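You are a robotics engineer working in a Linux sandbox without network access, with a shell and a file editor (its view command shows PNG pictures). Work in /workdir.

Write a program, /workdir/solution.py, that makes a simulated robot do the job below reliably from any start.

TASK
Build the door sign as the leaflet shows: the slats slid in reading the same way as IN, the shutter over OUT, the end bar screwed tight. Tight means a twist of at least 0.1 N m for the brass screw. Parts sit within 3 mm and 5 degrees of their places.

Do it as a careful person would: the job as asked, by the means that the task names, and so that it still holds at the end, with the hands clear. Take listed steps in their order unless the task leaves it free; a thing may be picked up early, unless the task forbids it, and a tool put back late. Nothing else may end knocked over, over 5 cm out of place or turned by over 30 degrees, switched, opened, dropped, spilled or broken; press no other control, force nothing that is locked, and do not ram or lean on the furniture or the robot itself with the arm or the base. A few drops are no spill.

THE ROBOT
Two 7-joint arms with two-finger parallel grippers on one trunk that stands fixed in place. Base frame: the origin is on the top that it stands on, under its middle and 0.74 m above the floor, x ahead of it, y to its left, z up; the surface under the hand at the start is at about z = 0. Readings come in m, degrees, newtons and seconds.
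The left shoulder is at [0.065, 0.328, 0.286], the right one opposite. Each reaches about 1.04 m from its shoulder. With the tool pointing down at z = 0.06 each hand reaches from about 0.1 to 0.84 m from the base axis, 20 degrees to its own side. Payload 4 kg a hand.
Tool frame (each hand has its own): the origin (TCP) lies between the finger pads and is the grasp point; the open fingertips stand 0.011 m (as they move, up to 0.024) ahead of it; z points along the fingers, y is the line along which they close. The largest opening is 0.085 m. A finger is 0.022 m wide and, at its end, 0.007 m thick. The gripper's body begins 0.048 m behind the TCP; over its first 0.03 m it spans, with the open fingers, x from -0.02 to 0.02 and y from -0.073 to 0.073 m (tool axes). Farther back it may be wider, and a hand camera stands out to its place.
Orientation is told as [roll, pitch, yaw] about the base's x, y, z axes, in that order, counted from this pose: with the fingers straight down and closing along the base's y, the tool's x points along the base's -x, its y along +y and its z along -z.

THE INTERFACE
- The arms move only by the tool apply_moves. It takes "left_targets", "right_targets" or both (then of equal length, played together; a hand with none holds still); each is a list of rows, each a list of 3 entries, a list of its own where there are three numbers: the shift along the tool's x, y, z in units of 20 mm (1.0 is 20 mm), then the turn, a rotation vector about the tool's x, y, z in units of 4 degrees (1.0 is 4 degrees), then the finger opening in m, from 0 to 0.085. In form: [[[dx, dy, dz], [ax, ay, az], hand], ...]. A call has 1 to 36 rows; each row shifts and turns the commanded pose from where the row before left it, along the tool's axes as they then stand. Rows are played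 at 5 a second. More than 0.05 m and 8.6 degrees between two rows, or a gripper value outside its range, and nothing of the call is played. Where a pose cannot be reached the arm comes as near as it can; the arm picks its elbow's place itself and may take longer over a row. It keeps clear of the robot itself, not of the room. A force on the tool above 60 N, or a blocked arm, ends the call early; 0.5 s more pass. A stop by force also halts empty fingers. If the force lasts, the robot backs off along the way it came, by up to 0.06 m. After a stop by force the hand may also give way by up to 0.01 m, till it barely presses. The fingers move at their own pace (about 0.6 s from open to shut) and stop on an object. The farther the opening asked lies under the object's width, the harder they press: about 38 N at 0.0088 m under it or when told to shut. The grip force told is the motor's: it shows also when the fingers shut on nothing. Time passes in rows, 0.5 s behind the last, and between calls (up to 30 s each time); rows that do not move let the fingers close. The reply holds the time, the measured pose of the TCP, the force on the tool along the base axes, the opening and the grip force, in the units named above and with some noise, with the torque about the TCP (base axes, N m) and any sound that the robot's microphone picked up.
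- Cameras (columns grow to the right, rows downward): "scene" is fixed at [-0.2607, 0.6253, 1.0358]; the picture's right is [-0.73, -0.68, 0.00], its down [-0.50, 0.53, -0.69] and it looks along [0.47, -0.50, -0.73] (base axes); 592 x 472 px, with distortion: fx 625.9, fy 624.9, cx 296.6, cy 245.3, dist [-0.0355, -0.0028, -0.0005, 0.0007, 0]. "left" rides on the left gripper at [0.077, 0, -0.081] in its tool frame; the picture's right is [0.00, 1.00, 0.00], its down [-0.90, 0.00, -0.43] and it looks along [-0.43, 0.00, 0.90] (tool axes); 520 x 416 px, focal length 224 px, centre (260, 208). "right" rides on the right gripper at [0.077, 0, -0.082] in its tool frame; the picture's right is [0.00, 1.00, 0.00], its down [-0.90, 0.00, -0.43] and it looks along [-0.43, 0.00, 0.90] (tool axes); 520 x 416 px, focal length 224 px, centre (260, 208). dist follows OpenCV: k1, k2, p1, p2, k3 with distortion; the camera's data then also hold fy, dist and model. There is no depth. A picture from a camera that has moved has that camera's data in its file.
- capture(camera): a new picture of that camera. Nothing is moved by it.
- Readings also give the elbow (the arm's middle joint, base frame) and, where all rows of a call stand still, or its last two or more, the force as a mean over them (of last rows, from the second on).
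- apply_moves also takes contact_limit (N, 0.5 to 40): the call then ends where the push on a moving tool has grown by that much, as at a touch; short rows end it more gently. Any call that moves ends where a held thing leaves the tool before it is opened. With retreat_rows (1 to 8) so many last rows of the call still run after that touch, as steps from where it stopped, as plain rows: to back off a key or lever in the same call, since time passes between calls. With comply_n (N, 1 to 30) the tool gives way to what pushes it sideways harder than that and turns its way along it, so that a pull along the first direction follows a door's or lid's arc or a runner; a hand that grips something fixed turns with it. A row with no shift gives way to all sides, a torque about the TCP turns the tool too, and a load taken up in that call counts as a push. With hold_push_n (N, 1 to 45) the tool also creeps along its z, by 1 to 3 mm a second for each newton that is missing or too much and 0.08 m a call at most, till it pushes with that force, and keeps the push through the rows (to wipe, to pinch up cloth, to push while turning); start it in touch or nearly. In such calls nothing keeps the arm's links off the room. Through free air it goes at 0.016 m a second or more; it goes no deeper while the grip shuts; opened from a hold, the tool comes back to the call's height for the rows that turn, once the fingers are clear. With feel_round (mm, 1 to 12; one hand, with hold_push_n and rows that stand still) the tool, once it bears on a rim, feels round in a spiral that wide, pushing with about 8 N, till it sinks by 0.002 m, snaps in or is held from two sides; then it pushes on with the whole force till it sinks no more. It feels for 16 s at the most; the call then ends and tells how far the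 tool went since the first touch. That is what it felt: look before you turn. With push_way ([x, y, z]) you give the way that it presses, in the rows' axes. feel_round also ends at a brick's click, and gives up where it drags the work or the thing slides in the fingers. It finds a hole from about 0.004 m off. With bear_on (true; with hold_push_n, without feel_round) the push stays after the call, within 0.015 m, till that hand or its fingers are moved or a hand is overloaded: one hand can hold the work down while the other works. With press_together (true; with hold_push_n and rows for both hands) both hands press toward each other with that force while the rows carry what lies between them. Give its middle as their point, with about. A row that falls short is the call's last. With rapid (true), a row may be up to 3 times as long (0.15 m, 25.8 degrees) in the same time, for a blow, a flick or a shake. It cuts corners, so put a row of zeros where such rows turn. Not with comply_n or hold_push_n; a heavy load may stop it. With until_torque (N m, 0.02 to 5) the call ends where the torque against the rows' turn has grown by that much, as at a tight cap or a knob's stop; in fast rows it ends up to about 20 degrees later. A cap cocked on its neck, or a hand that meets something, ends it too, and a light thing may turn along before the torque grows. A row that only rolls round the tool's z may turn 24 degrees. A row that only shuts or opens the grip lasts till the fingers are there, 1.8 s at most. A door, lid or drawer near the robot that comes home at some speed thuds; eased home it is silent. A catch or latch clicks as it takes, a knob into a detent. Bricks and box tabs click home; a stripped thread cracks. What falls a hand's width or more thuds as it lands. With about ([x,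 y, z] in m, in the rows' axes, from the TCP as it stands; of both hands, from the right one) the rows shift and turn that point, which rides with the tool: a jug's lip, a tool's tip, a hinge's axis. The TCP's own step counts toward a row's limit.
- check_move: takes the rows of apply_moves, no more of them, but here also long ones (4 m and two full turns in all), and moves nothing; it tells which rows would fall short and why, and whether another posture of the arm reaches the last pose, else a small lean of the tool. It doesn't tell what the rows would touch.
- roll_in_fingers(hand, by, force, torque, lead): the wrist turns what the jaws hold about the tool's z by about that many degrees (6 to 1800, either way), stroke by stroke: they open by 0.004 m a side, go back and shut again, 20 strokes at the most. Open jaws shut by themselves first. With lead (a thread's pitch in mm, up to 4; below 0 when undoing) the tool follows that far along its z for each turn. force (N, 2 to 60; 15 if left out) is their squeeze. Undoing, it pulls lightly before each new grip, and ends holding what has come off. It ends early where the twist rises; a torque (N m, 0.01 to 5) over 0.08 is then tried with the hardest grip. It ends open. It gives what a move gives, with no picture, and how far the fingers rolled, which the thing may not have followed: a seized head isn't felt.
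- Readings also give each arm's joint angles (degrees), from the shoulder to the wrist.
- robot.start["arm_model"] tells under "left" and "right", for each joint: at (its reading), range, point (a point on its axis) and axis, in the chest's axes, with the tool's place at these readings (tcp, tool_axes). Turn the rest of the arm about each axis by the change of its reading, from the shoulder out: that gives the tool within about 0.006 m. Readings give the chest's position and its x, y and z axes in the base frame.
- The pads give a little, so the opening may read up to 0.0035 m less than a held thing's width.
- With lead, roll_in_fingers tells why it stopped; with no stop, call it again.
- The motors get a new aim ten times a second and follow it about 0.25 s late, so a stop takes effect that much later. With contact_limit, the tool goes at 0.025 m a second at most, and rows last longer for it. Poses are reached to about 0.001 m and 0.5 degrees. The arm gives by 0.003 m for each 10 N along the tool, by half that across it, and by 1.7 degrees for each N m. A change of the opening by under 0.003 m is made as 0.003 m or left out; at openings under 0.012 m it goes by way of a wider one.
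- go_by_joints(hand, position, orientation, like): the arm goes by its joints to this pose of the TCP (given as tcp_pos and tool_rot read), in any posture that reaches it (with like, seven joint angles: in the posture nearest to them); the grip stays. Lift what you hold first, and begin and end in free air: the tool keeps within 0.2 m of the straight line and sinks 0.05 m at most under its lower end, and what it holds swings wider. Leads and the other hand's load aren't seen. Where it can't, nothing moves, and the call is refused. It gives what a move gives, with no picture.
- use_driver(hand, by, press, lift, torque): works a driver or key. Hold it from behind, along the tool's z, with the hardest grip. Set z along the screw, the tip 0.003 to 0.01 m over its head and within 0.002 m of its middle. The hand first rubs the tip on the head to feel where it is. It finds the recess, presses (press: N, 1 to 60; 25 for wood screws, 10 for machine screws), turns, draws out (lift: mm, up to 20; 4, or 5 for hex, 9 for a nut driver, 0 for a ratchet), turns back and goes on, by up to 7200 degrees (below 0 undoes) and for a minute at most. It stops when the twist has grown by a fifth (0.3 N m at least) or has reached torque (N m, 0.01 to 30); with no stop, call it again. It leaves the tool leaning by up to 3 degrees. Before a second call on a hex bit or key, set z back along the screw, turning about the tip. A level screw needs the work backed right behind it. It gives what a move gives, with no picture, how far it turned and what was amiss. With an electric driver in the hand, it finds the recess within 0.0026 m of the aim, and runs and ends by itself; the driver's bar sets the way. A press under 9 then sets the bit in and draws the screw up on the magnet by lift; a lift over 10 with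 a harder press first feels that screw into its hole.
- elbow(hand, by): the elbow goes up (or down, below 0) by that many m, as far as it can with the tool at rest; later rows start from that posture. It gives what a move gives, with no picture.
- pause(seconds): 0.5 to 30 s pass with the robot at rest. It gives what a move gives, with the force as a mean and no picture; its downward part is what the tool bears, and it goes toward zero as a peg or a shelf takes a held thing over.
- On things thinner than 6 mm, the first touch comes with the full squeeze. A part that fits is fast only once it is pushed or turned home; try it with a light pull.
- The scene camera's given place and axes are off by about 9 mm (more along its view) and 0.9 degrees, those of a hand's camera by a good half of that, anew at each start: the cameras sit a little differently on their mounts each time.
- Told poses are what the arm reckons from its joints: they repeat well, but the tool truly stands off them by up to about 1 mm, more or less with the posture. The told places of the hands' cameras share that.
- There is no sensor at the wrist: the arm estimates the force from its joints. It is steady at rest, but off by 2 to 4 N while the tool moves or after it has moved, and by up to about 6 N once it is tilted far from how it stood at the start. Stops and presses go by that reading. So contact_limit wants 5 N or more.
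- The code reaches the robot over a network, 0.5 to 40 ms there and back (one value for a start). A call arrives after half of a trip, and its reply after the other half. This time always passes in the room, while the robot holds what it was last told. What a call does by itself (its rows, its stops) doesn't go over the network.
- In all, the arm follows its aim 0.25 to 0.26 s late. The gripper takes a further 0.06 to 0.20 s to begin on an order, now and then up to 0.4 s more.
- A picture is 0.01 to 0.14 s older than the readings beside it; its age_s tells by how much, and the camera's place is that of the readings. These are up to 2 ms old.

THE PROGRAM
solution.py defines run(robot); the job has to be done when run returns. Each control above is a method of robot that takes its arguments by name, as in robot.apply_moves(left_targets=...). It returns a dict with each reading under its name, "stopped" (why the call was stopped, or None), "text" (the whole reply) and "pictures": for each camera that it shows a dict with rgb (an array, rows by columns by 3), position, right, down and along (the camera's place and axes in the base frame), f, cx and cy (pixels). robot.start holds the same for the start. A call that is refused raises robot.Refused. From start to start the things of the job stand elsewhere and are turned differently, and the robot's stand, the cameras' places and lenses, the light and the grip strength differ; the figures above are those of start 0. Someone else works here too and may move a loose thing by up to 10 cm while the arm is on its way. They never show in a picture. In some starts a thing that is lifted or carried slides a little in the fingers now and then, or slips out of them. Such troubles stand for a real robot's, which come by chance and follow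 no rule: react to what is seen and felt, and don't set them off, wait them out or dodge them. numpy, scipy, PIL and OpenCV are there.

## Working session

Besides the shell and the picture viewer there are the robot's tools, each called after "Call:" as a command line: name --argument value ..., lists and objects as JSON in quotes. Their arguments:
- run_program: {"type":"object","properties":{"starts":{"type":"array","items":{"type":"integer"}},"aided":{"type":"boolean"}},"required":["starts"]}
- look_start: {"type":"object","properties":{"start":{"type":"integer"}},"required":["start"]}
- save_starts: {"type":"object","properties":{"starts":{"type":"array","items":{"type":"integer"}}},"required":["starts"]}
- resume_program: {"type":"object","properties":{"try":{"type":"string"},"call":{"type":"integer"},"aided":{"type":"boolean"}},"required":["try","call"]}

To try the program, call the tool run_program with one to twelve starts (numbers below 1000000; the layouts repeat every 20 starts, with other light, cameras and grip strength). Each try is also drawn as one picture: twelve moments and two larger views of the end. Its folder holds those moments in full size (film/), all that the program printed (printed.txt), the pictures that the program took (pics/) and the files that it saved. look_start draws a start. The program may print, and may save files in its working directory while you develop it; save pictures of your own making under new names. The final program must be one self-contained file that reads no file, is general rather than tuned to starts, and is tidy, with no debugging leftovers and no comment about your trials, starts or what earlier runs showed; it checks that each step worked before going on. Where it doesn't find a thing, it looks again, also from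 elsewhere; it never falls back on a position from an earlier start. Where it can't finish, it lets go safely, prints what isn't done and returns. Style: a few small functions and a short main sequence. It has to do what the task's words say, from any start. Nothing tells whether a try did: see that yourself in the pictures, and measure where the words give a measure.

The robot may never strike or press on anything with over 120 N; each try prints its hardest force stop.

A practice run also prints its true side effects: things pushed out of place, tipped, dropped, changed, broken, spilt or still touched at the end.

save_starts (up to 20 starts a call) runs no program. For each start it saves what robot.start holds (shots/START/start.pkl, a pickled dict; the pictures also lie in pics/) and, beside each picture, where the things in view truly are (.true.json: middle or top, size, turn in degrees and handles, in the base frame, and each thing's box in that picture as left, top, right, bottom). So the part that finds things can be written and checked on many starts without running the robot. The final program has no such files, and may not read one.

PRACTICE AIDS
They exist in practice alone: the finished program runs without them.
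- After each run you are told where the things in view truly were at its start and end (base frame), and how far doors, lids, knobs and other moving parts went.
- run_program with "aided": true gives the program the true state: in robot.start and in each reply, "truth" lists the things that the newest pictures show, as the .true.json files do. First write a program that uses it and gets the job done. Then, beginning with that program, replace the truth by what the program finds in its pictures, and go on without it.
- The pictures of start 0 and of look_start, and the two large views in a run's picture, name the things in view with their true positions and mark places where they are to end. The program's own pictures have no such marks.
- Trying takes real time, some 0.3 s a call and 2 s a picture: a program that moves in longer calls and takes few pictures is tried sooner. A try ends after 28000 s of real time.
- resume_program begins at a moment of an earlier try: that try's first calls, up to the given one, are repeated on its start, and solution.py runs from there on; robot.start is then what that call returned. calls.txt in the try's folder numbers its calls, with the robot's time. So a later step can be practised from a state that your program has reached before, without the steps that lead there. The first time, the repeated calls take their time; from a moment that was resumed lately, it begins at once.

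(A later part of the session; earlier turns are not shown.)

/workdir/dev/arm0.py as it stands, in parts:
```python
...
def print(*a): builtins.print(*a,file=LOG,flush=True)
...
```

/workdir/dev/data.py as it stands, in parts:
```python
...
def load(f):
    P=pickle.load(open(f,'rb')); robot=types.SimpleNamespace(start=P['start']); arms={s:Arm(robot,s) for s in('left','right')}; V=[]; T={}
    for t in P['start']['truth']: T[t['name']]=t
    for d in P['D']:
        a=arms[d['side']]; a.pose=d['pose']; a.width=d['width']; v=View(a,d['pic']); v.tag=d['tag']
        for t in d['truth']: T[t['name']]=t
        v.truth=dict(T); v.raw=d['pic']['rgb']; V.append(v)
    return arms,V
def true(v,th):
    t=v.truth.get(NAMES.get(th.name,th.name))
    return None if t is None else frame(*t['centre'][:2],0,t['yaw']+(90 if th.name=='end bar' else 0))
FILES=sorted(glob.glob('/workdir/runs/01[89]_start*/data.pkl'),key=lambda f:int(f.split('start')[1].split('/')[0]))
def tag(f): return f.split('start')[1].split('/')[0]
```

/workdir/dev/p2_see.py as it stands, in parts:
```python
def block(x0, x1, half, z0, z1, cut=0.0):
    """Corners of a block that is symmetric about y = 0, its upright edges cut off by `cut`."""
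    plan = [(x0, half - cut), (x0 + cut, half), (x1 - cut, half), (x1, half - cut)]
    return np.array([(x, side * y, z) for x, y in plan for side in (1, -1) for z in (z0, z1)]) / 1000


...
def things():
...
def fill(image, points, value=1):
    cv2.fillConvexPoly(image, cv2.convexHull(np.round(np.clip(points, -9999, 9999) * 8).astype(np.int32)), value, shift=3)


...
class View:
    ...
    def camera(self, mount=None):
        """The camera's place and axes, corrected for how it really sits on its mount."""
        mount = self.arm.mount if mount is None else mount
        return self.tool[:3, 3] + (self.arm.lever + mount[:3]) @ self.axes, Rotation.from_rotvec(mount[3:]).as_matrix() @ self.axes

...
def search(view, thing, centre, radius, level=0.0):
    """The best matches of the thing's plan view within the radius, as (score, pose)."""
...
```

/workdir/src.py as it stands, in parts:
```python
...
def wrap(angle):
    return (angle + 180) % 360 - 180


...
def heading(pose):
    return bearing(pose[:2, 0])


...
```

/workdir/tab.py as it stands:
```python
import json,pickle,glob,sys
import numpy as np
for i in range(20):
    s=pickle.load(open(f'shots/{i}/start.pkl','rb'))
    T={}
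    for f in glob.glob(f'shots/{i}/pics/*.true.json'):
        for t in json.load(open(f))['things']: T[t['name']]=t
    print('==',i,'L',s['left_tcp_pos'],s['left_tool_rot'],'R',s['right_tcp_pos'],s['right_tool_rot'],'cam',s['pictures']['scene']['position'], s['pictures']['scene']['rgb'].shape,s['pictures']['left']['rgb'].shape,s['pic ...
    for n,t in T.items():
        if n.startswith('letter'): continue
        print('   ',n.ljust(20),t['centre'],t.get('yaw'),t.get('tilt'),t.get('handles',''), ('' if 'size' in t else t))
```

```bash
cd /workdir; cat dev/p2_see.py; cat dev/data.py; cat dev/collect.py; cat dev/col.py; cat dev/build.sh; cat dev/grid.py
```

```text
def block(x0, x1, half, z0, z1, cut=0.0):
    """Corners of a block that is symmetric about y = 0, its upright edges cut off by `cut`."""
    plan = [(x0, half - cut), (x0 + cut, half), (x1 - cut, half), (x1, half - cut)]
    return np.array([(x, side * y, z) for x, y in plan for side in (1, -1) for z in (z0, z1)]) / 1000


def rod(x0, x1, radius):
    """Points round both ends of a cylinder along x."""
    turn = np.radians(np.arange(0, 360, 30))
    return np.array([(x, radius * np.cos(a), radius * np.sin(a)) for x in (x0, x1) for a in turn]) / 1000


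class Thing:
    """A model, made of convex solids, and what is known of its pose."""

    def __init__(self, name, colour, solids, top, marks=(), text=None):
        self.name, self.colour, self.solids, self.top, self.marks, self.text = name, colour, solids, top, marks, text
        self.low, self.high = np.vstack(solids).min(0), np.vstack(solids).max(0)
        self.pose = None


def things():
    slat = [block(-79.3, 79.3, 15.4, 0, 3, 3), block(-79.3, 79.3, 12.5, 3, 11, 2)]
    shutter = [block(-39.5, 39.5, 15.4, 0, 3, 3), block(-39.5, 39.5, 12.5, 3, 11, 2), block(-5, 5, 10.5, 11, 21)]
    board = [block(-115, 115, 62, 0, 16), block(-105.3, 60, 58.9, 16, 21.8), block(-105.3, -99.3, 59, 16, 23.6)]
    marks = [("wood", block(82, 112, 58, 0, 0)), ("green", block(-15, 55, 9, 0, 0) - [0, 0.036, 0])]
    screw = [moved(SCREW_LYING, solid) for solid in (rod(-1.5, 2, 5), rod(2, 23, 2.5), rod(23, 24, 1.8))]
    return [Thing("board", "solid", board, 0.016, marks),
            Thing("name slat", "blue", slat, 0.011),
            Thing("hours slat", "yellow", slat, 0.011),
            Thing("shutter", "grey", shutter, 0.011),
            Thing("end bar", "grey", [block(-55.5, 55.5, 8.5, 0, 16)], 0.016),
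            Thing("screw", "brass", screw, 0.004)]


SCREW_LYING = frame(z=0.0052) @ np.array([[0.990, 0, 0.139, 0], [0, 1, 0, 0], [-0.139, 0, 0.990, 0], [0, 0, 0, 1]])


def ramp(value, zero, one):
    return np.clip((value - zero) / (one - zero), 0, 1)


def fill(image, points, value=1):
    cv2.fillConvexPoly(image, cv2.convexHull(np.round(np.clip(points, -9999, 9999) * 8).astype(np.int32)), value, shift=3)


def sample(image, pixels):
    pixels = pixels.astype(np.float32)
    return cv2.remap(image, pixels[..., 0], pixels[..., 1], cv2.INTER_LINEAR)


class View:
    """A picture of a hand camera, with its geometry and its colours."""

    def __init__(self, arm, picture):
        self.arm, self.tool = arm, arm.pose
        self.axes = np.array([picture["right"], picture["down"], picture["along"]])
        self.focal, self.centre = picture["f"], np.array([picture["cx"], picture["cy"]]) - 0.5
        self.rgb = cv2.GaussianBlur(picture["rgb"].astype(np.float32), (0, 0), 0.7)
        self.clear = np.ones(self.rgb.shape[:2], np.float32)
        half, tip = arm.width / 2, fingertip(arm.width)
        pad = [(x, y, z) for x in (-0.014, 0.015) for y, z in ((half - 0.003, tip + 0.003), (half + 0.017, tip - 0.002), (half - 0.003, tip - 0.05))]
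        link = [(x, y, z) for x in (-0.016, 0.023) for y, z in ((half, tip - 0.028), (half + 0.028, tip - 0.022), (0.078, -0.05), (0, -0.05))]
        for solid in (pad, link, block(-20, 42, 60, -85, -44)):
            for side in (1, -1):
                fill(self.clear, self.project(moved(self.tool, np.array(solid) * [1, side, 1])), 0)
        red, green, blue = np.log(self.rgb + 8).transpose(2, 0, 1)
        tints = np.array([red - blue, green - (red + blue) / 2, (red + green + blue) / 3])
        bench = (abs(tints[0] + 0.3) < 0.15) & (abs(tints[1] - 0.02) < 0.05) & (self.clear > 0)
        usual = np.median(tints[:, bench], axis=1) if bench.sum() > 500 else np.array([-0.3, 0.02, 4.7])
        warm, verdant, light = (tints - usual[:, None, None]).astype(np.float32)
        self.colours = {
            "blue": ramp(warm, -0.12, -0.25),
            "yellow": ramp(warm, 0.7, 1.0) * ramp(verdant, 0.12, 0.22),
            "brass": ramp(warm, 0.45, 0.85) * ramp(verdant, 0.06, 0.14) * ramp(light, 0.3, 0.1),
            "wood": ramp(warm, 0.5, 0.7) * ramp(abs(verdant + 0.04), 0.15, 0.08),
            "green": ramp(verdant, 0.15, 0.3) * ramp(warm, 0.7, 0.5),
            "red": ramp(verdant, -0.15, -0.28),
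            "grey": ramp(warm, 0.13, 0.22) * ramp(warm, 0.55, 0.45) * ramp(abs(verdant + 0.02 - 0.03 * ramp(light, 0.2, 0.5)), 0.055, 0.03),
        }
        stain = ramp(warm, 0.75, 0.65) * ramp(abs(verdant - 0.075 * warm), 0.035, 0.02) * ramp(abs(light), 0.4, 0.3) * (warm > 0)
        self.colours["solid"] = ramp(np.hypot(warm, 2 * verdant), 0.13, 0.22) * (1 - stain)

    def camera(self, mount=None):
        """The camera's place and axes, corrected for how it really sits on its mount."""
        mount = self.arm.mount if mount is None else mount
        return self.tool[:3, 3] + (self.arm.lever + mount[:3]) @ self.axes, Rotation.from_rotvec(mount[3:]).as_matrix() @ self.axes

    def project(self, points, mount=None):
        origin, axes = self.camera(mount)
        local = (points - origin) @ axes.T
        return local[..., :2] / np.maximum(local[..., 2:], 0.005) * self.focal + self.centre

    def chart(self, image, pose, xs, ys):
        """The image redrawn on the grid xs, ys in the plane of the pose; 0 where it is hidden."""
        grid = np.stack([*np.meshgrid(xs, ys), np.zeros((len(ys), len(xs)))], -1)
        return sample(image * self.clear, self.project(moved(pose, grid)))


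def search(view, thing, centre, radius, level=0.0):
    """The best matches of the thing's plan view within the radius, as (score, pose)."""
    step = np.clip(view.camera()[0][2] / 150, 0.0008, 0.003) * (2 if thing.marks else 1)
    size = int((np.hypot(*np.maximum(thing.high, -thing.low)[:2]) + 0.014) / step)
    ticks = np.arange(-int(radius / step) - size, int(radius / step) + size + 1) * step
    own, solid = view.colours[thing.colour], view.colours["solid"]
    layers = [np.maximum(own, 0.4 * solid), own] + [view.colours[colour] for colour, _ in thing.marks]
    plan = np.dstack([view.chart(layer, frame(*centre, level + thing.top), ticks, ticks) for layer in layers])
    scores = []
    for yaw in range(0, 360, 6):
        template = np.zeros((len(layers), 2 * size + 1, 2 * size + 1), np.float32)
        for layer, solids in zip(template[1:], [thing.solids] + [[mark] for _, mark in thing.marks]):
            for points in solids:
                fill(layer, moved(frame(yaw=yaw), points)[:, :2] / step + size)
        gap = cv2.distanceTransform((1 - template[1]).astype(np.uint8), cv2.DIST_L2, 3) * step
        template[0] = (gap > 0.003) & (gap < 0.012)
        template /= template.sum((1, 2), keepdims=True) * (len(layers) - 1)
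        template[0] *= -1
        scores.append(cv2.matchTemplate(plan, template.transpose(1, 2, 0).copy(), cv2.TM_CCORR))
    best, yaws, found = np.max(scores, 0), 6 * np.argmax(scores, 0), []
    for _ in range(4):
        row, column = np.unravel_index(best.argmax(), best.shape)
        found.append((best[row, column], frame(*(centre + ticks[[column + size, row + size]]), level, yaws[row, column])))
        cv2.circle(best, (int(column), int(row)), int(0.03 / step), -1, -1)
    return found


def outline(view, solids, pose):
    """Points on the silhouette of the solids, and its outward normals in the picture."""
    points, normals, cover = [], [], np.zeros_like(view.clear)
    for solid in solids:
        flat = view.project(moved(pose, solid))
        fill(cover, flat)
        hull = cv2.convexHull(flat.astype(np.float32), returnPoints=False)[:, 0]
        for i, j in zip(hull, np.roll(hull, -1)):
            along = flat[j] - flat[i]
            count = min(int(np.linalg.norm(along) / 2), 60)
            points += [solid[i] + (solid[j] - solid[i]) * (k + 0.5) / count for k in range(count)]
            normals += [np.array([along[1], -along[0]]) / np.linalg.norm(along)] * count
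    points, normals = np.array(points), np.array(normals)
    free = sample(cover, (view.project(moved(pose, points)) + 2.5 * normals)[None])[0] < 0.5
    return points[free], normals[free]


def edges(view, solids, pose, span):
    """Where, within `span` pixels of the silhouette, the background's hue gives way to another."""
    points, normals = outline(view, solids, pose)
    pixels = view.project(moved(pose, points))
    steps = np.arange(-span - 2, span + 2.1, 0.25)
    probes = pixels[:, None] + steps[:, None] * normals[:, None]
    strip = sample(view.rgb, probes) + 8
    behind = strip[:, -6:].mean(1, keepdims=True)
    unlike = np.linalg.norm(np.cross(strip, behind), axis=2) / np.linalg.norm(behind, axis=2) / np.sqrt(np.linalg.norm(strip, axis=2))
    fall = unlike[:, :-8] - unlike[:, 8:]
    peak = fall.argmax(1)
    visible = sample(view.clear, probes).min(1) > 0.9
    good = visible & (fall.max(1) > 0.25) & (peak > 0) & (peak < fall.shape[1] - 1)
    return points[good], normals[good], ((pixels * normals).sum(1) + steps[4:-4][peak])[good], visible.sum()


def refine(views, solids, pose, free_height=False, calibrate=False):
    """Fits the pose (and the camera's mount) to the silhouettes; also tells what share of them agrees."""
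    arm = views[0].arm
    scale = np.array([0.01, 0.01, 0.01 if free_height else 1e-6, 10, 1] + [0.005] * 3 + [0.01] * 3)[:11 if calibrate else 5]
    for span in (10, 6, 3, 2) if calibrate else (6, 3, 2):
        found = [edges(view, solids, pose, span) for view in views]

        def misfit(change):
            trial = pose @ frame(*(change * scale)[:4])
            mount = arm.mount + (change * scale)[5:] if calibrate else None
            gaps = [(view.project(moved(trial, points), mount) * normals).sum(1) + change[4] - seen
                    for view, (points, normals, seen, _) in zip(views, found)]
            return np.concatenate(gaps + [change * 0.3])

        result = least_squares(misfit, np.zeros(len(scale)), loss="cauchy", f_scale=span / 5, max_nfev=12)
        pose = pose @ frame(*(result.x * scale)[:4])
        if calibrate:
            arm.mount = arm.mount + (result.x * scale)[5:]
    return pose, ((abs(result.fun) < 1).sum() - len(scale)) / max(sum(visible for *_, visible in found), 20)
import pickle,glob,sys,types,time
sys.path.insert(0,'/workdir')
from src import *
NAMES={'board':'door sign board','screw':'brass screw'}
def load(f):
    P=pickle.load(open(f,'rb')); robot=types.SimpleNamespace(start=P['start']); arms={s:Arm(robot,s) for s in('left','right')}; V=[]; T={}
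    for t in P['start']['truth']: T[t['name']]=t
    for d in P['D']:
        a=arms[d['side']]; a.pose=d['pose']; a.width=d['width']; v=View(a,d['pic']); v.tag=d['tag']
        for t in d['truth']: T[t['name']]=t
        v.truth=dict(T); v.raw=d['pic']['rgb']; V.append(v)
    return arms,V
def true(v,th):
    t=v.truth.get(NAMES.get(th.name,th.name))
    return None if t is None else frame(*t['centre'][:2],0,t['yaw']+(90 if th.name=='end bar' else 0))
FILES=sorted(glob.glob('/workdir/runs/01[89]_start*/data.pkl'),key=lambda f:int(f.split('start')[1].split('/')[0]))
def tag(f): return f.split('start')[1].split('/')[0]

import pickle, builtins
def run(robot):
    LOG=open('log.txt','w'); D=[]; T={}
    def log(*a): builtins.print(*a,file=LOG,flush=True)
    def st(a,tag):
        q=a.joints(a.aim); log(tag,a.side[0],np.round(a.pose[:3,3],3),'q',np.round(a.reply[a.side+'_joint angles']).astype(int),'ik',None if q is None else np.round(q).astype(int),a.reply['time'],a.stopped,[v for k,v in a.reply.items() if 'out of reach' in k])
    def cap(a,tag):
        r=robot.capture(camera=a.side); p=r['pictures'][a.side]
        for t in r['truth']: T[t['name']]=t
        D.append(dict(tag=tag,side=a.side,pic=p,pose=a.pose,width=a.width,truth=r['truth'],reply={k:v for k,v in a.reply.items() if k not in('pictures','truth','text')})); st(a,tag)
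    arms=[Arm(robot,'left'),Arm(robot,'right')]
    for t in robot.start['truth']: T[t['name']]=t
    for a in arms:
        st(a,'start'); a.untangle(); st(a,'untangle')
    for a in arms:
        r,az,z,_,_=a.polar(a.aim)
        for tw in (0,-60,-120):
            a.travel(a.at(r,az,.33,-tw*a.sign)); cap(a,'survey')
    for a in arms: a.park(); st(a,'park')
    def pose(n):
        t=T[n]; return frame(*t['centre'][:2],0,t['yaw']+(90 if n=='end bar' else 0))
    names=[n for n in ('name slat','hours slat','shutter','end bar','brass screw') if n in T]
    done=set()
    for a in arms:
        B=pose('door sign board'); r,az=a.polar(B)[:2]
        for tw,z,lean in ((90,.16,0),(0,.2,0),(-90,.13,0),(-70,.09,-15)) if .2<r<.68 else ():
            g=a.at(r,az,z,tw*a.sign,lean)
            if np.isfinite(a.strain(g)): a.unpark(g); a.travel(g); cap(a,'door sign board')
        for n in names:
            if n in done: continue
            o=[(a.strain(g,frame(z=-.05)@g)+(g[0,0]>.5),f,g) for f in (0,180) for g in [pose(n)@frame(z=.11,yaw=f)@pointing()]]
            c,f,g=min(o,key=lambda v:v[:2])
            if c>1.2 and a.side=='left' or not np.isfinite(c): continue
            done.add(n); a.opening=.045; a.unpark(g); a.travel(frame(z=.03)@g); a.slide(g); cap(a,n); a.slide(frame(z=-.055)@g); cap(a,n); a.slide(frame(z=.03)@g)
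        a.park(); st(a,'park')
    pickle.dump(dict(start={k:v for k,v in robot.start.items()},D=D,lever={a.side:a.lever for a in arms}),open('data.pkl','wb'))
import pickle,cv2,numpy as np,glob
import sys; sys.path.insert(0,'.')
from src import *
S={}
def feat(im):
    L=np.log(im.astype('f4')+8); return np.dstack([L[...,0]-L[...,2],L[...,1]-(L[...,0]+L[...,2])/2,L.mean(2)])
for f in sorted(glob.glob('runs/01[89]_start*/data.pkl')):
    for d in pickle.load(open(f,'rb'))['D']:
        p=d['pic']; F=feat(cv2.GaussianBlur(p['rgb'],(0,0),.8)); top=F[:240].reshape(-1,3)
        m=top[(top[:,0]<-.15)&(top[:,0]>-.75)&(top[:,1]>-.04)&(top[:,1]<.15)]; b=np.median(m,0); S.setdefault('bench',[]).append(b); S.setdefault('frac',[]).append([len(m)/len(top)]*3)
        S.setdefault('bench spread',[]).extend((m[::200]-b))
        R=np.array([p['right'],p['down'],p['along']])
        for t in d['truth']:
            if d['tag']=='survey' and t['name'] not in('shutter','end bar'): continue
            pts={'name slat':{'blue':[(-.073,0,.011),(.073,0,.011)]},'hours slat':{'yellow':[(-.073,0,.011),(.073,0,.011)]},'shutter':{'white':[(-.025,0,.011),(.025,0,.011)]},
             'end bar':{'grey':[(0,-.03,.016),(0,.03,.016)]},'screw holder':{'holder':[(.01,.01,.017),(-.01,-.01,.017)]},
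             'door sign board':{'wood':[(.1,-.03,.016),(.1,.03,.016)],'red':[(-.09,-.036,.016)],'green':[(.045,-.036,.016),(-.005,-.036,.016)]}}.get(t['name'],{})
            for k,v in pts.items():
                q=(moved(frame(*t['centre'][:2],0,t['yaw']),v)-p['position'])@R.T; uv=(q[:,:2]/q[:,2:]*p['f']+[259.5,207.5]).round().astype(int)
                for u,w in uv:
                    if 0<=u<520 and 0<=w<240: S.setdefault(k+('_s' if d['tag']=='survey' else ''),[]).append(F[w,u]-b)
        if d['tag']=='brass screw':
            c=F[150:290,225:295].reshape(-1,3)-b; S.setdefault('brass',[]).append(np.median(c[np.argsort(-c[:,0])[:40]],0))
for k,v in S.items():
    v=np.array(v); print(k.ljust(13),len(v),*[np.round(np.percentile(v[:,i],[2,15,50,85,98]),2) for i in range(3)])
#!/bin/bash
cd /workdir; cat dev/p[0-9]_*.py > src.py; cat src.py > solution.py; for h in "$@"; do cat dev/$h.py >> solution.py; done; python -m py_compile solution.py
import sys,cv2,numpy as np
# grid.py out cols scale rot files...
out,cols,sc,rot=sys.argv[1],int(sys.argv[2]),float(sys.argv[3]),int(sys.argv[4])
ims=[]
for f in sys.argv[5:]:
    im=cv2.imread(f)
    if rot: im=cv2.rotate(im,cv2.ROTATE_180)
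    im=cv2.resize(im,None,fx=sc,fy=sc,interpolation=cv2.INTER_CUBIC if sc>1 else cv2.INTER_AREA)
    if ims and im.shape!=ims[0].shape: im=cv2.resize(im,ims[0].shape[1::-1])
    cv2.putText(im,f.split('/')[-1][:-4],(3,14),0,.5,(0,0,255),1); ims.append(im)
while len(ims)%cols: ims.append(np.zeros_like(ims[0]))
cv2.imwrite(out,np.vstack([np.hstack(ims[i:i+cols]) for i in range(0,len(ims),cols)]))
```

```bash
cd /workdir; python tab.py; ls runs; ls runs/018_start0 runs/018_start0/pics | head -60; ls shots/0 shots/0/pics
```

```text
== 0 L [0.3626, 0.2823, 0.3278] [0.1, 0.0, -0.1] R [0.4443, -0.1181, 0.2448] [0.0, 0.0, 0.0] cam [-0.2607  0.6253  1.0358] (472, 592, 3) (416, 520, 3) 224.2 224.2 [-0.0002, -0.0001, 0.2858]
    door sign board      [0.21, 0.083, 0.012] -88.0 0  
    name slat            [0.468, 0.16, 0.006] -90.0 0  
    hours slat           [0.373, 0.062, 0.006] 118.0 0  
    shutter              [0.34, -0.152, 0.011] 117.0 0  
    end bar              [0.478, -0.025, 0.008] 7.0 0  
    brass screw          [0.382, 0.208, 0.004] 147.0 82  
    screw holder         [0.418, -0.135, 0.009] -90.0 0  
    leaflet              [0.632, 0.07, 0.133] -90.0 0  
    cross screwdriver    [0.218, 0.29, 0.015] -156.0 0 [[0.27, 0.313, 0.015]] 
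    mug                  [0.65, -0.31, 0.048] 130.0 0 [[0.616, -0.269, 0.056]] 
== 1 L [0.5434, -0.0034, 0.3484] [-0.1, 0.0, 0.2] R [0.1702, -0.6622, 0.3249] [0.0, 0.0, 0.0] cam [-0.1817 -1.5211  0.8526] (472, 592, 3) (416, 520, 3) 224.2 224.2 [0.0, 0.0, 0.2858]
    door sign board      [0.157, -0.571, 0.012] 113.0 0  
    name slat            [0.436, -0.445, 0.006] -104.0 0  
    hours slat           [0.306, -0.578, 0.006] -82.0 0  
    shutter              [0.432, -0.586, 0.011] -5.0 0  
    end bar              [0.325, -0.424, 0.008] 134.0 0  
    brass screw          [0.398, -0.844, 0.004] -90.0 82  
    steel parts dish     [0.64, 0.08, 0.021] 90.0 0  
    insulating tape      [0.66, -0.09, 0.01] 90.0 0  
    screw holder         [0.418, -0.735, 0.009] -90.0 0  
    name board           [0.298, 0.08, 0.013] -90.0 0  
== 2 L [0.3896, 0.2446, 0.3222] [0.0, 0.0, 0.0] R [0.446, -0.1153, 0.2444] [0.0, -0.1, -0.1] cam [-0.6059 -0.3712  0.7914] (472, 592, 3) (416, 520, 3) 224.2 224.2 [-0.0, 0.0002, 0.2857]
    door sign board      [0.196, 0.098, 0.012] 43.0 0  
    name slat            [0.377, -0.029, 0.006] -132.0 0  
    hours slat           [0.328, 0.067, 0.006] -146.0 0  
    shutter              [0.08, -0.117, 0.011] -76.0 0  
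    end bar              [0.204, -0.158, 0.008] -121.0 0  
    brass screw          [0.008, -0.08, 0.004] 68.0 82  
    leaflet              [0.425, -0.185, 0.133] -135.0 0  
    cross screwdriver    [0.351, 0.273, 0.015] 121.0 0 [[0.38, 0.224, 0.015]] 
    screw holder         [0.129, -0.179, 0.009] -135.0 0  
    insulating tape      [0.757, 0.106, 0.01] 45.0 0  
== 3 L [0.4492, 0.3057, 0.2654] [0.0, 0.0, 0.0] R [0.4304, -0.1622, 0.3311] [0.0, 0.0, 0.0] cam [-0.1481  0.4718  0.8062] (472, 592, 3) (416, 520, 3) 224.2 224.2 [0.0, -0.0001, 0.2858]
    door sign board      [0.171, 0.112, 0.012] -99.0 0  
    name slat            [0.422, 0.196, 0.006] -89.0 0  
    hours slat           [0.323, 0.123, 0.006] -89.0 0  
    shutter              [0.401, -0.046, 0.011] 158.0 0  
    end bar              [0.282, -0.24, 0.008] -100.0 0  
    brass screw          [0.324, -0.079, 0.004] -169.0 82  
    leaflet              [0.57, 0.134, 0.133] -92.0 0  
    screw holder         [0.368, -0.135, 0.009] -90.0 0  
    cross screwdriver    [0.227, 0.342, 0.015] 176.0 0 [[0.284, 0.338, 0.015]] 
    insulating tape      [0.61, 0.51, 0.01] 90.0 0  
    mug                  [0.6, -0.31, 0.048] 130.0 0 [[0.566, -0.269, 0.056]] 
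== 4 L [0.4995, 0.3699, 0.2962] [0.0, 0.0, 0.0] R [0.3727, -0.0479, 0.2894] [-0.1, -0.2, 0.1] cam [-0.1526 -0.3517  0.7778] (472, 592, 3) (416, 520, 3) 224.2 224.2 [-0.0001, 0.0001, 0.2859]
    door sign board      [0.248, 0.118, 0.012] -105.0 0  
    name slat            [0.471, 0.143, 0.006] -94.0 0  
    hours slat           [0.38, 0.18, 0.006] -87.0 0  
    shutter              [0.264, -0.073, 0.011] 113.0 0  
    end bar              [0.365, -0.112, 0.008] -177.0 0  
    brass screw          [0.352, -0.223, 0.004] 44.0 82  
    screw holder         [0.418, -0.135, 0.009] -90.0 0  
    leaflet              [0.626, 0.01, 0.133] -91.0 0  
    insulating tape      [0.66, 0.51, 0.01] 90.0 0  
    cross screwdriver    [0.234, 0.342, 0.015] -144.0 0 [[0.28, 0.375, 0.015]] 
    steel parts dish     [0.64, 0.68, 0.021] 90.0 0  
== 5 L [0.3756, -0.0187, 0.2456] [0.0, 0.0, 0.0] R [0.4531, -0.6051, 0.2614] [0.0, 0.0, 0.0] cam [-0.6126 -0.997   0.8216] (472, 592, 3) (416, 520, 3) 224.2 224.2 [0.0001, 0.0, 0.2859]
    door sign board      [0.158, -0.128, 0.012] -79.0 0  
    name slat            [0.373, 0.074, 0.006] -101.0 0  
    hours slat           [0.189, 0.079, 0.006] -46.0 0  
    shutter              [0.356, -0.141, 0.011] -113.0 0  
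    end bar              [0.428, -0.329, 0.008] 137.0 0  
    brass screw          [0.222, -0.299, 0.004] 21.0 82  
    leaflet              [0.568, 0.035, 0.133] -93.0 0  
    screw holder         [0.368, -0.235, 0.009] -90.0 0  
    mug                  [0.6, -0.41, 0.048] 130.0 0 [[0.566, -0.369, 0.056]] 
    cross screwdriver    [0.221, 0.203, 0.015] 174.0 0 [[0.278, 0.197, 0.015]] 
== 6 L [0.4043, 0.3637, 0.3103] [0.0, 0.0, 0.1] R [0.3754, -0.0242, 0.2672] [0.0, 0.0, 0.1] cam [-0.087   0.713   1.1308] (472, 592, 3) (416, 520, 3) 224.2 224.2 [-0.0001, -0.0, 0.2858]
    door sign board      [0.246, 0.087, 0.012] -43.0 0  
    name slat            [0.494, 0.086, 0.006] -97.0 0  
    hours slat           [0.412, 0.172, 0.006] -90.0 0  
    shutter              [0.241, -0.11, 0.011] 95.0 0  
    end bar              [0.421, -0.001, 0.008] -173.0 0  
    brass screw          [0.49, -0.159, 0.004] 61.0 82  
    screw holder         [0.418, -0.135, 0.009] -90.0 0  
    leaflet              [0.632, 0.07, 0.133] -90.0 0  
    cross screwdriver    [0.237, 0.31, 0.015] -168.0 0 [[0.292, 0.322, 0.015]] 
    insulating tape      [0.66, 0.51, 0.01] 90.0 0  
== 7 L [0.4488, 0.0986, 0.2705] [0.0, 0.0, 0.0] R [0.4686, -0.4074, 0.2705] [0.0, 0.0, 0.1] cam [-0.0994  0.3259  0.8254] (472, 592, 3) (416, 520, 3) 224.2 224.2 [-0.0003, 0.0001, 0.286]
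    door sign board      [0.194, 0.005, 0.012] -113.0 0  
    name slat            [0.408, 0.035, 0.006] -92.0 0  
    hours slat           [0.355, -0.053, 0.006] -90.0 0  
    shutter              [0.463, -0.299, 0.011] -94.0 0  
    end bar              [0.159, -0.2, 0.008] 15.0 0  
    brass screw          [0.329, -0.178, 0.004] 157.0 82  
    leaflet              [0.582, -0.03, 0.133] -90.0 0  
    mug                  [0.6, -0.41, 0.048] 130.0 0 [[0.566, -0.369, 0.056]] 
    screw holder         [0.368, -0.235, 0.009] -90.0 0  
    cross screwdriver    [0.231, 0.215, 0.015] 158.0 0 [[0.283, 0.194, 0.015]] 
    insulating tape      [0.61, 0.41, 0.01] 90.0 0  
== 8 L [0.4807, 0.2533, 0.252] [0.0, 0.0, 0.0] R [0.4477, -0.1041, 0.3] [0.0, 0.0, 0.0] cam [-0.0284  0.5075  0.7666] (472, 592, 3) (416, 520, 3) 224.2 224.2 [-0.0, 0.0, 0.2858]
    door sign board      [0.237, 0.114, 0.012] -44.0 0  
    name slat            [0.489, 0.055, 0.006] 87.0 0  
    hours slat           [0.431, 0.213, 0.006] -93.0 0  
    shutter              [0.178, -0.135, 0.011] 107.0 0  
    end bar              [0.327, -0.24, 0.008] -143.0 0  
    brass screw          [0.404, -0.043, 0.004] -77.0 82  
    leaflet              [0.635, 0.096, 0.133] -90.0 0  
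    screw holder         [0.418, -0.135, 0.009] -90.0 0  
    cross screwdriver    [0.268, 0.346, 0.015] -145.0 0 [[0.314, 0.378, 0.015]] 
    insulating tape      [0.66, 0.51, 0.01] 90.0 0  
    mug                  [0.65, -0.31, 0.048] 130.0 0 [[0.616, -0.269, 0.056]] 
== 9 L [0.4321, 0.1566, 0.2623] [0.0, 0.0, 0.0] R [0.5157, -0.2925, 0.2762] [0.0, -0.1, 0.0] cam [-0.3739 -1.1029  1.2092] (472, 592, 3) (416, 520, 3) 224.2 224.2 [-0.0001, 0.0001, 0.286]
    door sign board      [0.2, 0.006, 0.012] 59.0 0  
    name slat            [0.465, 0.142, 0.006] 104.0 0  
    hours slat           [0.383, 0.068, 0.006] -89.0 0  
    shutter              [0.28, -0.307, 0.011] 117.0 0  
    end bar              [0.48, -0.132, 0.008] 12.0 0  
    brass screw          [0.442, 0.002, 0.004] 28.0 82  
    mug                  [0.65, -0.36, 0.048] 130.0 0 [[0.616, -0.319, 0.056]] 
    cross screwdriver    [0.295, 0.234, 0.015] 180.0 0 [[0.351, 0.234, 0.015]] 
    leaflet              [0.632, 0.02, 0.133] -90.0 0  
    screw holder         [0.418, -0.185, 0.009] -90.0 0  
    light switch rocker  [0.736, -0.35, 0.553] None None [[0.736, -0.35, 0.533]] {'name': 'light switch rocker', 'centre': [0.736, -0.35, 0.553], 'handles': [[0.736, -0.35, 0.533]], 'moves': 'turns', 'axis': [0.0, -1.0, 0.0], 'pivot': [0.737, -0.35, 0.553], 'now': 7.0, 'shut_open': [-7.0, 7.0]}
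== 10 L [0.4962, 0.3885, 0.2722] [0.1, -0.1, 0.0] R [0.4533, -0.0792, 0.2932] [0.1, 0.0, -0.1] cam [-0.4079 -0.4798  0.9165] (472, 592, 3) (416, 520, 3) 224.2 224.2 [0.0001, 0.0001, 0.2858]
    door sign board      [0.216, 0.128, 0.012] 91.0 0  
    name slat            [0.435, 0.146, 0.006] -86.0 0  
    hours slat           [0.37, 0.138, 0.006] -84.0 0  
    shutter              [0.269, -0.05, 0.011] -139.0 0  
    end bar              [0.385, -0.08, 0.008] 98.0 0  
    brass screw          [0.423, 0.008, 0.004] -145.0 82  
    leaflet              [0.582, 0.07, 0.133] -90.0 0  
    screw holder         [0.368, -0.135, 0.009] -90.0 0  
    insulating tape      [0.61, 0.51, 0.01] 90.0 0  
    cross screwdriver    [0.32, 0.297, 0.015] 179.0 0 [[0.377, 0.296, 0.015]] 
    mug                  [0.6, -0.31, 0.048] 130.0 0 [[0.566, -0.269, 0.056]] 
    steel parts dish     [0.59, 0.68, 0.021] 90.0 0  
== 11 L [0.4706, 0.2734, 0.302] [0.0, -0.2, 0.0] R [0.4517, -0.0857, 0.3147] [0.0, 0.0, 0.0] cam [-0.1118  0.3983  0.7893] (472, 592, 3) (416, 520, 3) 224.2 224.2 [-0.0001, 0.0, 0.2857]
    door sign board      [0.243, 0.131, 0.012] -104.0 0  
    name slat            [0.462, 0.129, 0.006] -86.0 0  
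    hours slat           [0.373, 0.165, 0.006] -99.0 0  
    shutter              [0.307, -0.108, 0.011] -82.0 0  
    end bar              [0.335, -0.227, 0.008] 145.0 0  
    brass screw          [0.543, -0.194, 0.004] 66.0 82  
    cross screwdriver    [0.381, 0.303, 0.015] 178.0 0 [[0.438, 0.301, 0.015]] 
    screw holder         [0.418, -0.135, 0.009] -90.0 0  
    leaflet              [0.623, 0.075, 0.133] -92.0 0  
    mug                  [0.65, -0.31, 0.048] 130.0 0 [[0.616, -0.269, 0.056]] 
    insulating tape      [0.66, 0.51, 0.01] 90.0 0  
== 12 L [0.3905, 0.2425, 0.3126] [-0.1, 0.0, 0.0] R [0.444, -0.1192, 0.3358] [0.0, 0.0, 0.1] cam [-0.1125  0.4103  0.7607] (472, 592, 3) (416, 520, 3) 224.2 224.2 [-0.0, 0.0002, 0.2859]
    door sign board      [0.255, 0.072, 0.012] -72.0 0  
    name slat            [0.454, 0.183, 0.006] 94.0 0  
    hours slat           [0.395, 0.161, 0.006] -91.0 0  
    shutter              [0.281, -0.16, 0.011] 117.0 0  
    end bar              [0.429, 0.007, 0.008] 80.0 0  
    brass screw          [0.367, -0.085, 0.004] 143.0 82  
    screw holder         [0.418, -0.135, 0.009] -90.0 0  
    cross screwdriver    [0.241, 0.289, 0.015] -156.0 0 [[0.293, 0.312, 0.015]] 
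    leaflet              [0.628, 0.07, 0.133] -90.0 0  
    mug                  [0.65, -0.31, 0.048] 130.0 0 [[0.616, -0.269, 0.056]] 
== 13 L [0.4053, 0.3623, 0.3054] [0.0, -0.1, 0.1] R [0.3766, -0.006, 0.2628] [0.0, -0.1, 0.0] cam [ 0.1291 -0.546   0.5591] (472, 592, 3) (416, 520, 3) 224.2 224.2 [-0.0, 0.0, 0.2858]
    door sign board      [0.28, 0.14, 0.012] -88.0 0  
    name slat            [0.485, 0.167, 0.006] 100.0 0  
    hours slat           [0.41, 0.181, 0.006] -95.0 0  
    shutter              [0.262, -0.028, 0.011] 26.0 0  
    end bar              [0.427, 0.033, 0.008] -78.0 0  
    brass screw          [0.416, -0.038, 0.004] 159.0 82  
    screw holder         [0.418, -0.135, 0.009] -90.0 0  
    cross screwdriver    [0.312, 0.301, 0.015] 177.0 0 [[0.368, 0.298, 0.015]] 
    leaflet              [0.632, 0.07, 0.133] -90.0 0  
    insulating tape      [0.66, 0.51, 0.01] 90.0 0  
    name board           [0.298, 0.68, 0.013] -90.0 0  
== 14 L [0.4637, 0.284, 0.2438] [0.0, -0.1, 0.0] R [0.4439, -0.123, 0.2953] [0.0, -0.1, 0.0] cam [-0.129   0.3821  0.8551] (472, 592, 3) (416, 520, 3) 224.2 224.2 [-0.0001, -0.0, 0.286]
    door sign board      [0.191, 0.093, 0.012] 99.0 0  
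    name slat            [0.459, 0.156, 0.006] -87.0 0  
    hours slat           [0.318, 0.07, 0.006] -102.0 0  
    shutter              [0.313, -0.092, 0.011] 178.0 0  
    end bar              [0.398, -0.004, 0.008] -8.0 0  
    brass screw          [0.475, -0.069, 0.004] -26.0 82  
    leaflet              [0.609, -0.01, 0.133] -87.0 0  
    screw holder         [0.418, -0.135, 0.009] -90.0 0  
    cross screwdriver    [0.222, 0.342, 0.015] -148.0 0 [[0.27, 0.371, 0.015]] 
    insulating tape      [0.66, 0.51, 0.01] 90.0 0  
    mug                  [0.65, -0.31, 0.048] 130.0 0 [[0.616, -0.269, 0.056]] 
== 15 L [0.5082, 0.2763, 0.2573] [0.0, -0.1, 0.0] R [0.4315, -0.1586, 0.3383] [0.0, -0.1, 0.1] cam [-0.2099  0.4533  0.6952] (472, 592, 3) (416, 520, 3) 224.2 224.2 [0.0001, 0.0, 0.2859]
    door sign board      [0.224, 0.078, 0.012] 8.0 0  
    name slat            [0.478, 0.155, 0.006] -92.0 0  
    hours slat           [0.41, 0.179, 0.006] -85.0 0  
    shutter              [0.2, -0.055, 0.011] 170.0 0  
    end bar              [0.245, -0.205, 0.008] 25.0 0  
    brass screw          [0.317, -0.045, 0.004] 71.0 82  
    leaflet              [0.621, 0.033, 0.133] -89.0 0  
    screw holder         [0.418, -0.135, 0.009] -90.0 0  
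    cross screwdriver    [0.271, 0.269, 0.015] -155.0 0 [[0.322, 0.293, 0.015]] 
    insulating tape      [0.66, 0.51, 0.01] 90.0 0  
    mug                  [0.65, -0.31, 0.048] 130.0 0 [[0.616, -0.269, 0.056]] 
== 16 L [0.5405, 0.3904, 0.2511] [-0.1, -0.1, -0.1] R [0.4534, -0.0754, 0.2986] [0.0, 0.0, 0.0] cam [0.1052 0.0431 1.0668] (472, 592, 3) (416, 520, 3) 224.2 224.2 [-0.0, -0.0002, 0.2859]
    door sign board      [0.262, 0.093, 0.012] 89.0 0  
    name slat            [0.434, -0.073, 0.006] -45.0 0  
    hours slat           [0.39, 0.181, 0.006] -76.0 0  
    shutter              [0.31, -0.319, 0.011] -63.0 0  
    end bar              [0.291, -0.16, 0.008] 134.0 0  
    brass screw          [0.267, -0.048, 0.004] -94.0 82  
    insulating tape      [0.66, 0.46, 0.01] 90.0 0  
    leaflet              [0.631, 0.031, 0.133] -89.0 0  
    screw holder         [0.418, -0.185, 0.009] -90.0 0  
    steel parts dish     [0.64, 0.63, 0.021] 90.0 0  
    cross screwdriver    [0.264, 0.299, 0.015] -179.0 0 [[0.321, 0.3, 0.015]] 
== 17 L [0.4947, 0.2253, 0.3066] [0.1, 0.0, 0.0] R [0.4093, -0.2095, 0.3428] [0.1, -0.1, 0.0] cam [-0.0716  0.3797  0.8524] (472, 592, 3) (416, 520, 3) 224.2 224.2 [-0.0001, 0.0001, 0.2859]
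    door sign board      [0.213, 0.015, 0.012] 95.0 0  
    name slat            [0.412, 0.131, 0.006] -94.0 0  
    hours slat           [0.336, 0.038, 0.006] -92.0 0  
    shutter              [0.485, -0.266, 0.011] -92.0 0  
    end bar              [0.422, -0.042, 0.008] -178.0 0  
    brass screw          [0.19, -0.214, 0.004] -155.0 82  
    leaflet              [0.565, 0.085, 0.133] -86.0 0  
    screw holder         [0.368, -0.185, 0.009] -90.0 0  
    cross screwdriver    [0.278, 0.261, 0.015] 177.0 0 [[0.335, 0.258, 0.015]] 
    mug                  [0.6, -0.36, 0.048] 130.0 0 [[0.566, -0.319, 0.056]] 
    insulating tape      [0.61, 0.46, 0.01] 90.0 0  
== 18 L [0.4512, 0.3019, 0.3304] [-0.1, 0.0, 0.0] R [0.4565, -0.0583, 0.2827] [0.0, 0.0, -0.1] cam [0.0235 0.1502 0.993 ] (472, 592, 3) (416, 520, 3) 224.2 224.2 [-0.0, -0.0001, 0.2858]
    door sign board      [0.179, 0.124, 0.012] 85.0 0  
    name slat            [0.449, 0.158, 0.006] -126.0 0  
    hours slat           [0.315, -0.001, 0.006] -78.0 0  
    shutter              [0.453, -0.221, 0.011] 106.0 0  
    end bar              [0.463, -0.026, 0.008] -175.0 0  
    brass screw          [0.336, -0.193, 0.004] -100.0 82  
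    screw holder         [0.418, -0.135, 0.009] -90.0 0  
    leaflet              [0.632, 0.07, 0.133] -90.0 0  
    cross screwdriver    [0.32, 0.295, 0.015] 176.0 0 [[0.377, 0.291, 0.015]] 
    mug                  [0.65, -0.31, 0.048] 130.0 0 [[0.616, -0.269, 0.056]] 
    insulating tape      [0.66, 0.51, 0.01] 90.0 0  
== 19 L [0.4362, 0.1452, 0.2786] [0.0, 0.0, 0.0] R [0.4663, -0.2794, 0.2668] [0.0, 0.0, 0.0] cam [0.0897 0.0628 0.9605] (472, 592, 3) (416, 520, 3) 224.2 224.2 [0.0, 0.0, 0.2859]
    door sign board      [0.234, 0.022, 0.012] -92.0 0  
    name slat            [0.456, 0.109, 0.006] -88.0 0  
    hours slat           [0.35, 0.034, 0.006] -88.0 0  
    shutter              [0.446, -0.14, 0.011] 61.0 0  
    end bar              [0.198, -0.135, 0.008] -94.0 0  
    brass screw          [0.501, -0.05, 0.004] -46.0 82  
    screw holder         [0.418, -0.235, 0.009] -90.0 0  
    leaflet              [0.632, -0.03, 0.133] -90.0 0  
    mug                  [0.65, -0.41, 0.048] 130.0 0 [[0.616, -0.369, 0.056]] 
    cross screwdriver    [0.244, 0.227, 0.015] 155.0 0 [[0.295, 0.203, 0.015]] 
    insulating tape      [0.66, 0.41, 0.01] 90.0 0  
002_start1
003_start0
004_start0
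005_start0
006_start0
007_start0
008_start0
009_start0
010_start0
011_start0
012_start0
013_start0
014_start0
015_start0
016_start0
017_start0
018_start0
018_start1
018_start2
019_start11
019_start13
019_start15
019_start16
019_start17
019_start18
019_start3
019_start4
019_start5
019_start7
019_start8
019_start9
runs/018_start0:
calls.txt
data.pkl
film
film.png
log.txt
pics
printed.txt
solution.py

runs/018_start0/pics:
000_left.json
000_left.png
000_right.json
000_right.png
000_scene.json
000_scene.png
006_left.json
006_left.png
008_left.json
008_left.png
011_left.json
011_left.png
013_right.json
013_right.png
015_right.json
015_right.png
018_right.json
018_right.png
033_left.json
033_left.png
035_left.json
035_left.png
038_left.json
038_left.png
040_left.json
040_left.png
044_left.json
044_left.png
046_left.json
046_left.png
051_left.json
051_left.png
053_left.json
053_left.png
058_left.json
058_left.png
060_left.json
060_left.png
065_left.json
065_left.png
067_left.json
067_left.png
072_left.json
072_left.png
074_left.json
074_left.png
086_right.json
086_right.png
089_right.json
shots/0:
pics
start.pkl

shots/0/pics:
000_left.json
000_left.png
000_left.true.json
000_right.json
000_right.png
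000_right.true.json
000_scene.json
000_scene.png
000_scene.true.json
```

View /workdir/start0/pics/000_scene.png

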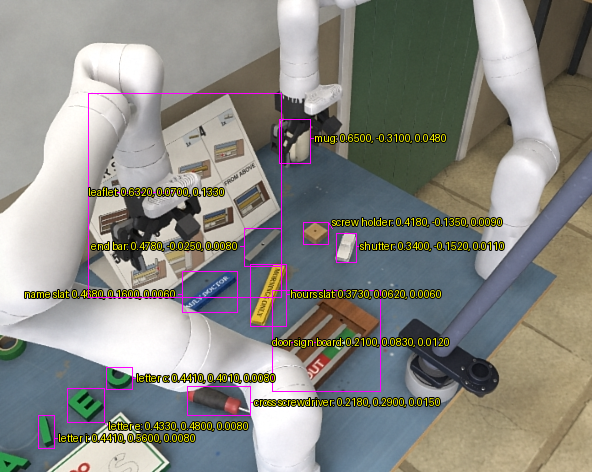

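```bash
cd /workdir; cat > dev/mask.py <<'E'
import sys; sys.path.insert(0,'/workdir/dev')
from data import *
import json
# mean dark images per width
acc={}
for f in FILES:
    P=pickle.load(open(f,'rb'))
    for d in P['D']:
        acc.setdefault(int(round(d['width']*200))*5,[]).append(d['pic']['rgb'].astype('f4').mean(2)<50)
ims=[]
for k,v in sorted(acc.items()):
    print(k,len(v)); m=np.mean(v,0); ims.append((k,m))
arms,V=load(FILES[0])
out=[]
for k,m in ims:
    v=[v for v,d in zip(V,pickle.load(open(FILES[0],'rb'))['D']) if abs(d['width']*1000-k)<3]
    im=cv2.cvtColor((m*255).astype('u1'),cv2.COLOR_GRAY2BGR)
    if v:
        c,_=cv2.findContours((v[0].clear<.5).astype('u1'),cv2.RETR_LIST,cv2.CHAIN_APPROX_NONE); cv2.drawContours(im,c,-1,(0,0,255),1)
        out.append(np.vstack([im,v[0].raw[...,::-1]]))
cv2.imwrite('pics/mask.png',np.hstack(out))
E
python dev/mask.py; ls runs/012_start0/pics | head -40; ls runs/007_start0/pics | head -40
```

```text
45 266
85 90
096_right.json
096_right.png
100_right.json
100_right.png
103_right.json
103_right.png
109_right.json
109_right.png
116_right.json
116_right.png
121_right.json
121_right.png
125_right.json
125_right.png
128_right.json
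128_right.png
130_right.json
130_right.png
135_right.json
135_right.png
137_right.json
137_right.png
140_right.json
140_right.png
143_right.json
143_right.png
000_left.json
000_left.png
000_right.json
000_right.png
000_scene.json
000_scene.png
006_right.json
006_right.png
015_right.json
015_right.png
076_right.json
076_right.png
```

View /workdir/pics/mask.png

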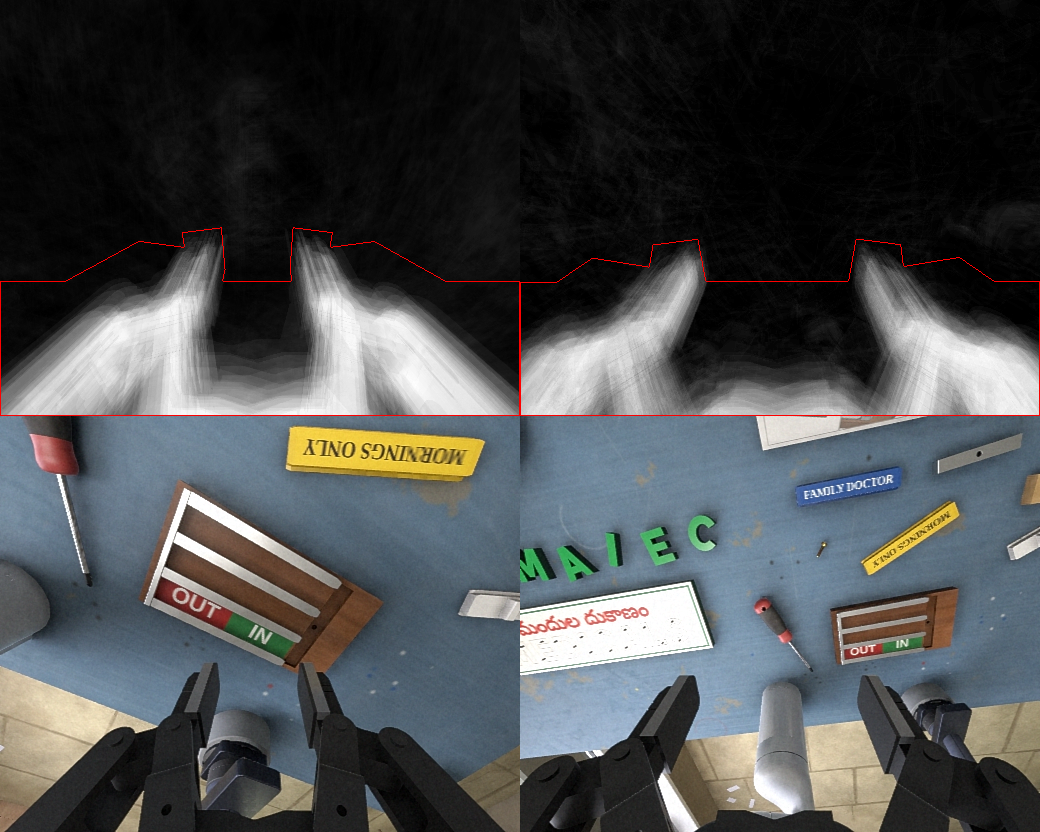

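```bash
cd /workdir; python - <<'E'
import re
s=open('dev/p2_see.py').read()
a=s.index("        pad = [(x"); b=s.index("            for side in (1, -1):\n                fill(self.clear")
s=s[:a]+'''        pad = [(x, half + y, tip + z) for x in (-0.013, 0.014) for y in (-0.003, 0.011) for z in (0.002, -0.045)]
        link = [(x, y, z) for x in (-0.02, 0.021) for y, z in ((half - 0.003, tip - 0.045), (half + 0.02, tip - 0.04), (0.07, -0.04), (0.012, -0.05))]
        for solid in (pad, link, block(-20, 25, 73, -78, -48)):
'''+s[b:]
open('dev/p2_see.py','w').write(s)
E
dev/build.sh; python dev/mask.py
cat > dev/t_search.py <<'E'
import sys; sys.path.insert(0,'/workdir/dev')
from data import *
for f in FILES:
    arms,V=load(f); S=[v for v in V if v.tag=='survey']; t0=time.time(); out=[]
    for th in things():
        T=true(S[-1],th); c=[]
        for v in S:
            o,ax=v.camera(); ctr=(o+ax[2]*o[2]/-ax[2,2])[:2]
            for sc,p in search(v,th,ctr,.3): c.append((sc,np.linalg.norm(p[:2,3]-T[:2,3]),p,v))
        ok=[x for x in c if x[1]<.02]; bad=[x for x in c if x[1]>.05]
        b=max(ok,key=lambda x:x[0]) if ok else None
        out.append('%s %s/%.2f'%(th.name[:5],'%.2f(%d,%d)'%(b[0],b[1]*1000,wrap(heading(b[2])-heading(T))) if b else 'none',max(x[0] for x in bad)))
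    print(tag(f),' | '.join(out),'%.0fs'%(time.time()-t0),flush=True)
E
timeout 550 python dev/t_search.py
```

```text
45 266
85 90
0 board 0.78(9,-2)/0.37 | name  0.68(0,-180)/0.39 | hours 0.86(4,1)/0.50 | shutt 0.93(7,-3)/0.81 | end b 0.93(8,-1)/0.70 | screw none/0.63 12s
1 board 0.83(4,1)/0.31 | name  0.65(5,-178)/0.38 | hours 0.90(7,178)/0.52 | shutt 0.76(7,179)/0.63 | end b 0.94(5,178)/0.60 | screw none/0.60 14s
2 board 0.86(7,-1)/0.31 | name  0.73(7,-180)/0.42 | hours 0.87(9,-178)/0.48 | shutt 0.75(15,172)/0.70 | end b 0.93(1,-179)/0.68 | screw none/0.66 13s
3 board 0.71(11,3)/0.34 | name  0.64(4,179)/0.39 | hours 0.87(4,179)/0.50 | shutt 0.94(11,-2)/0.63 | end b 0.94(8,178)/0.63 | screw none/0.52 18s
4 board 0.81(5,3)/0.39 | name  0.68(7,178)/0.41 | hours 0.85(7,-177)/0.50 | shutt 0.96(6,1)/0.67 | end b 0.92(6,177)/0.63 | screw 0.16(4,70)/0.54 13s
5 board 0.77(4,1)/0.36 | name  0.54(5,179)/0.34 | hours 0.86(9,178)/0.48 | shutt 0.82(5,179)/0.65 | end b 0.94(3,-179)/0.62 | screw 0.32(9,177)/0.51 13s
7 board 0.79(7,-1)/0.40 | name  0.65(6,176)/0.40 | hours 0.83(4,-180)/0.48 | shutt 0.95(4,178)/0.64 | end b 0.84(12,-3)/0.68 | screw 0.17(7,95)/0.51 13s
8 board 0.80(6,2)/0.34 | name  0.68(5,-3)/0.43 | hours 0.84(8,177)/0.50 | shutt 0.96(7,1)/0.69 | end b 0.97(2,179)/0.71 | screw none/0.50 14s
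9 board 0.86(9,1)/0.30 | name  0.67(3,-2)/0.38 | hours 0.79(6,179)/0.45 | shutt 0.92(10,-3)/0.69 | end b 0.88(8,0)/0.63 | screw 0.02(9,-148)/0.52 14s
11 board 0.83(1,1)/0.38 | name  0.70(2,-178)/0.43 | hours 0.86(5,-177)/0.51 | shutt 0.98(2,178)/0.69 | end b 0.98(1,179)/0.60 | screw 0.33(12,60)/0.53 12sTraceback (most recent call last):
  File "/workdir/dev/t_search.py", line 12, in <module>
    out.append('%s %s/%.2f'%(th.name[:5],'%.2f(%d,%d)'%(b[0],b[1]*1000,wrap(heading(b[2])-heading(T))) if b else 'none',max(x[0] for x in bad)))
                                                                                                                        ~~~^^^^^^^^^^^^^^^^^^^
ValueError: max() iterable argument is empty
```

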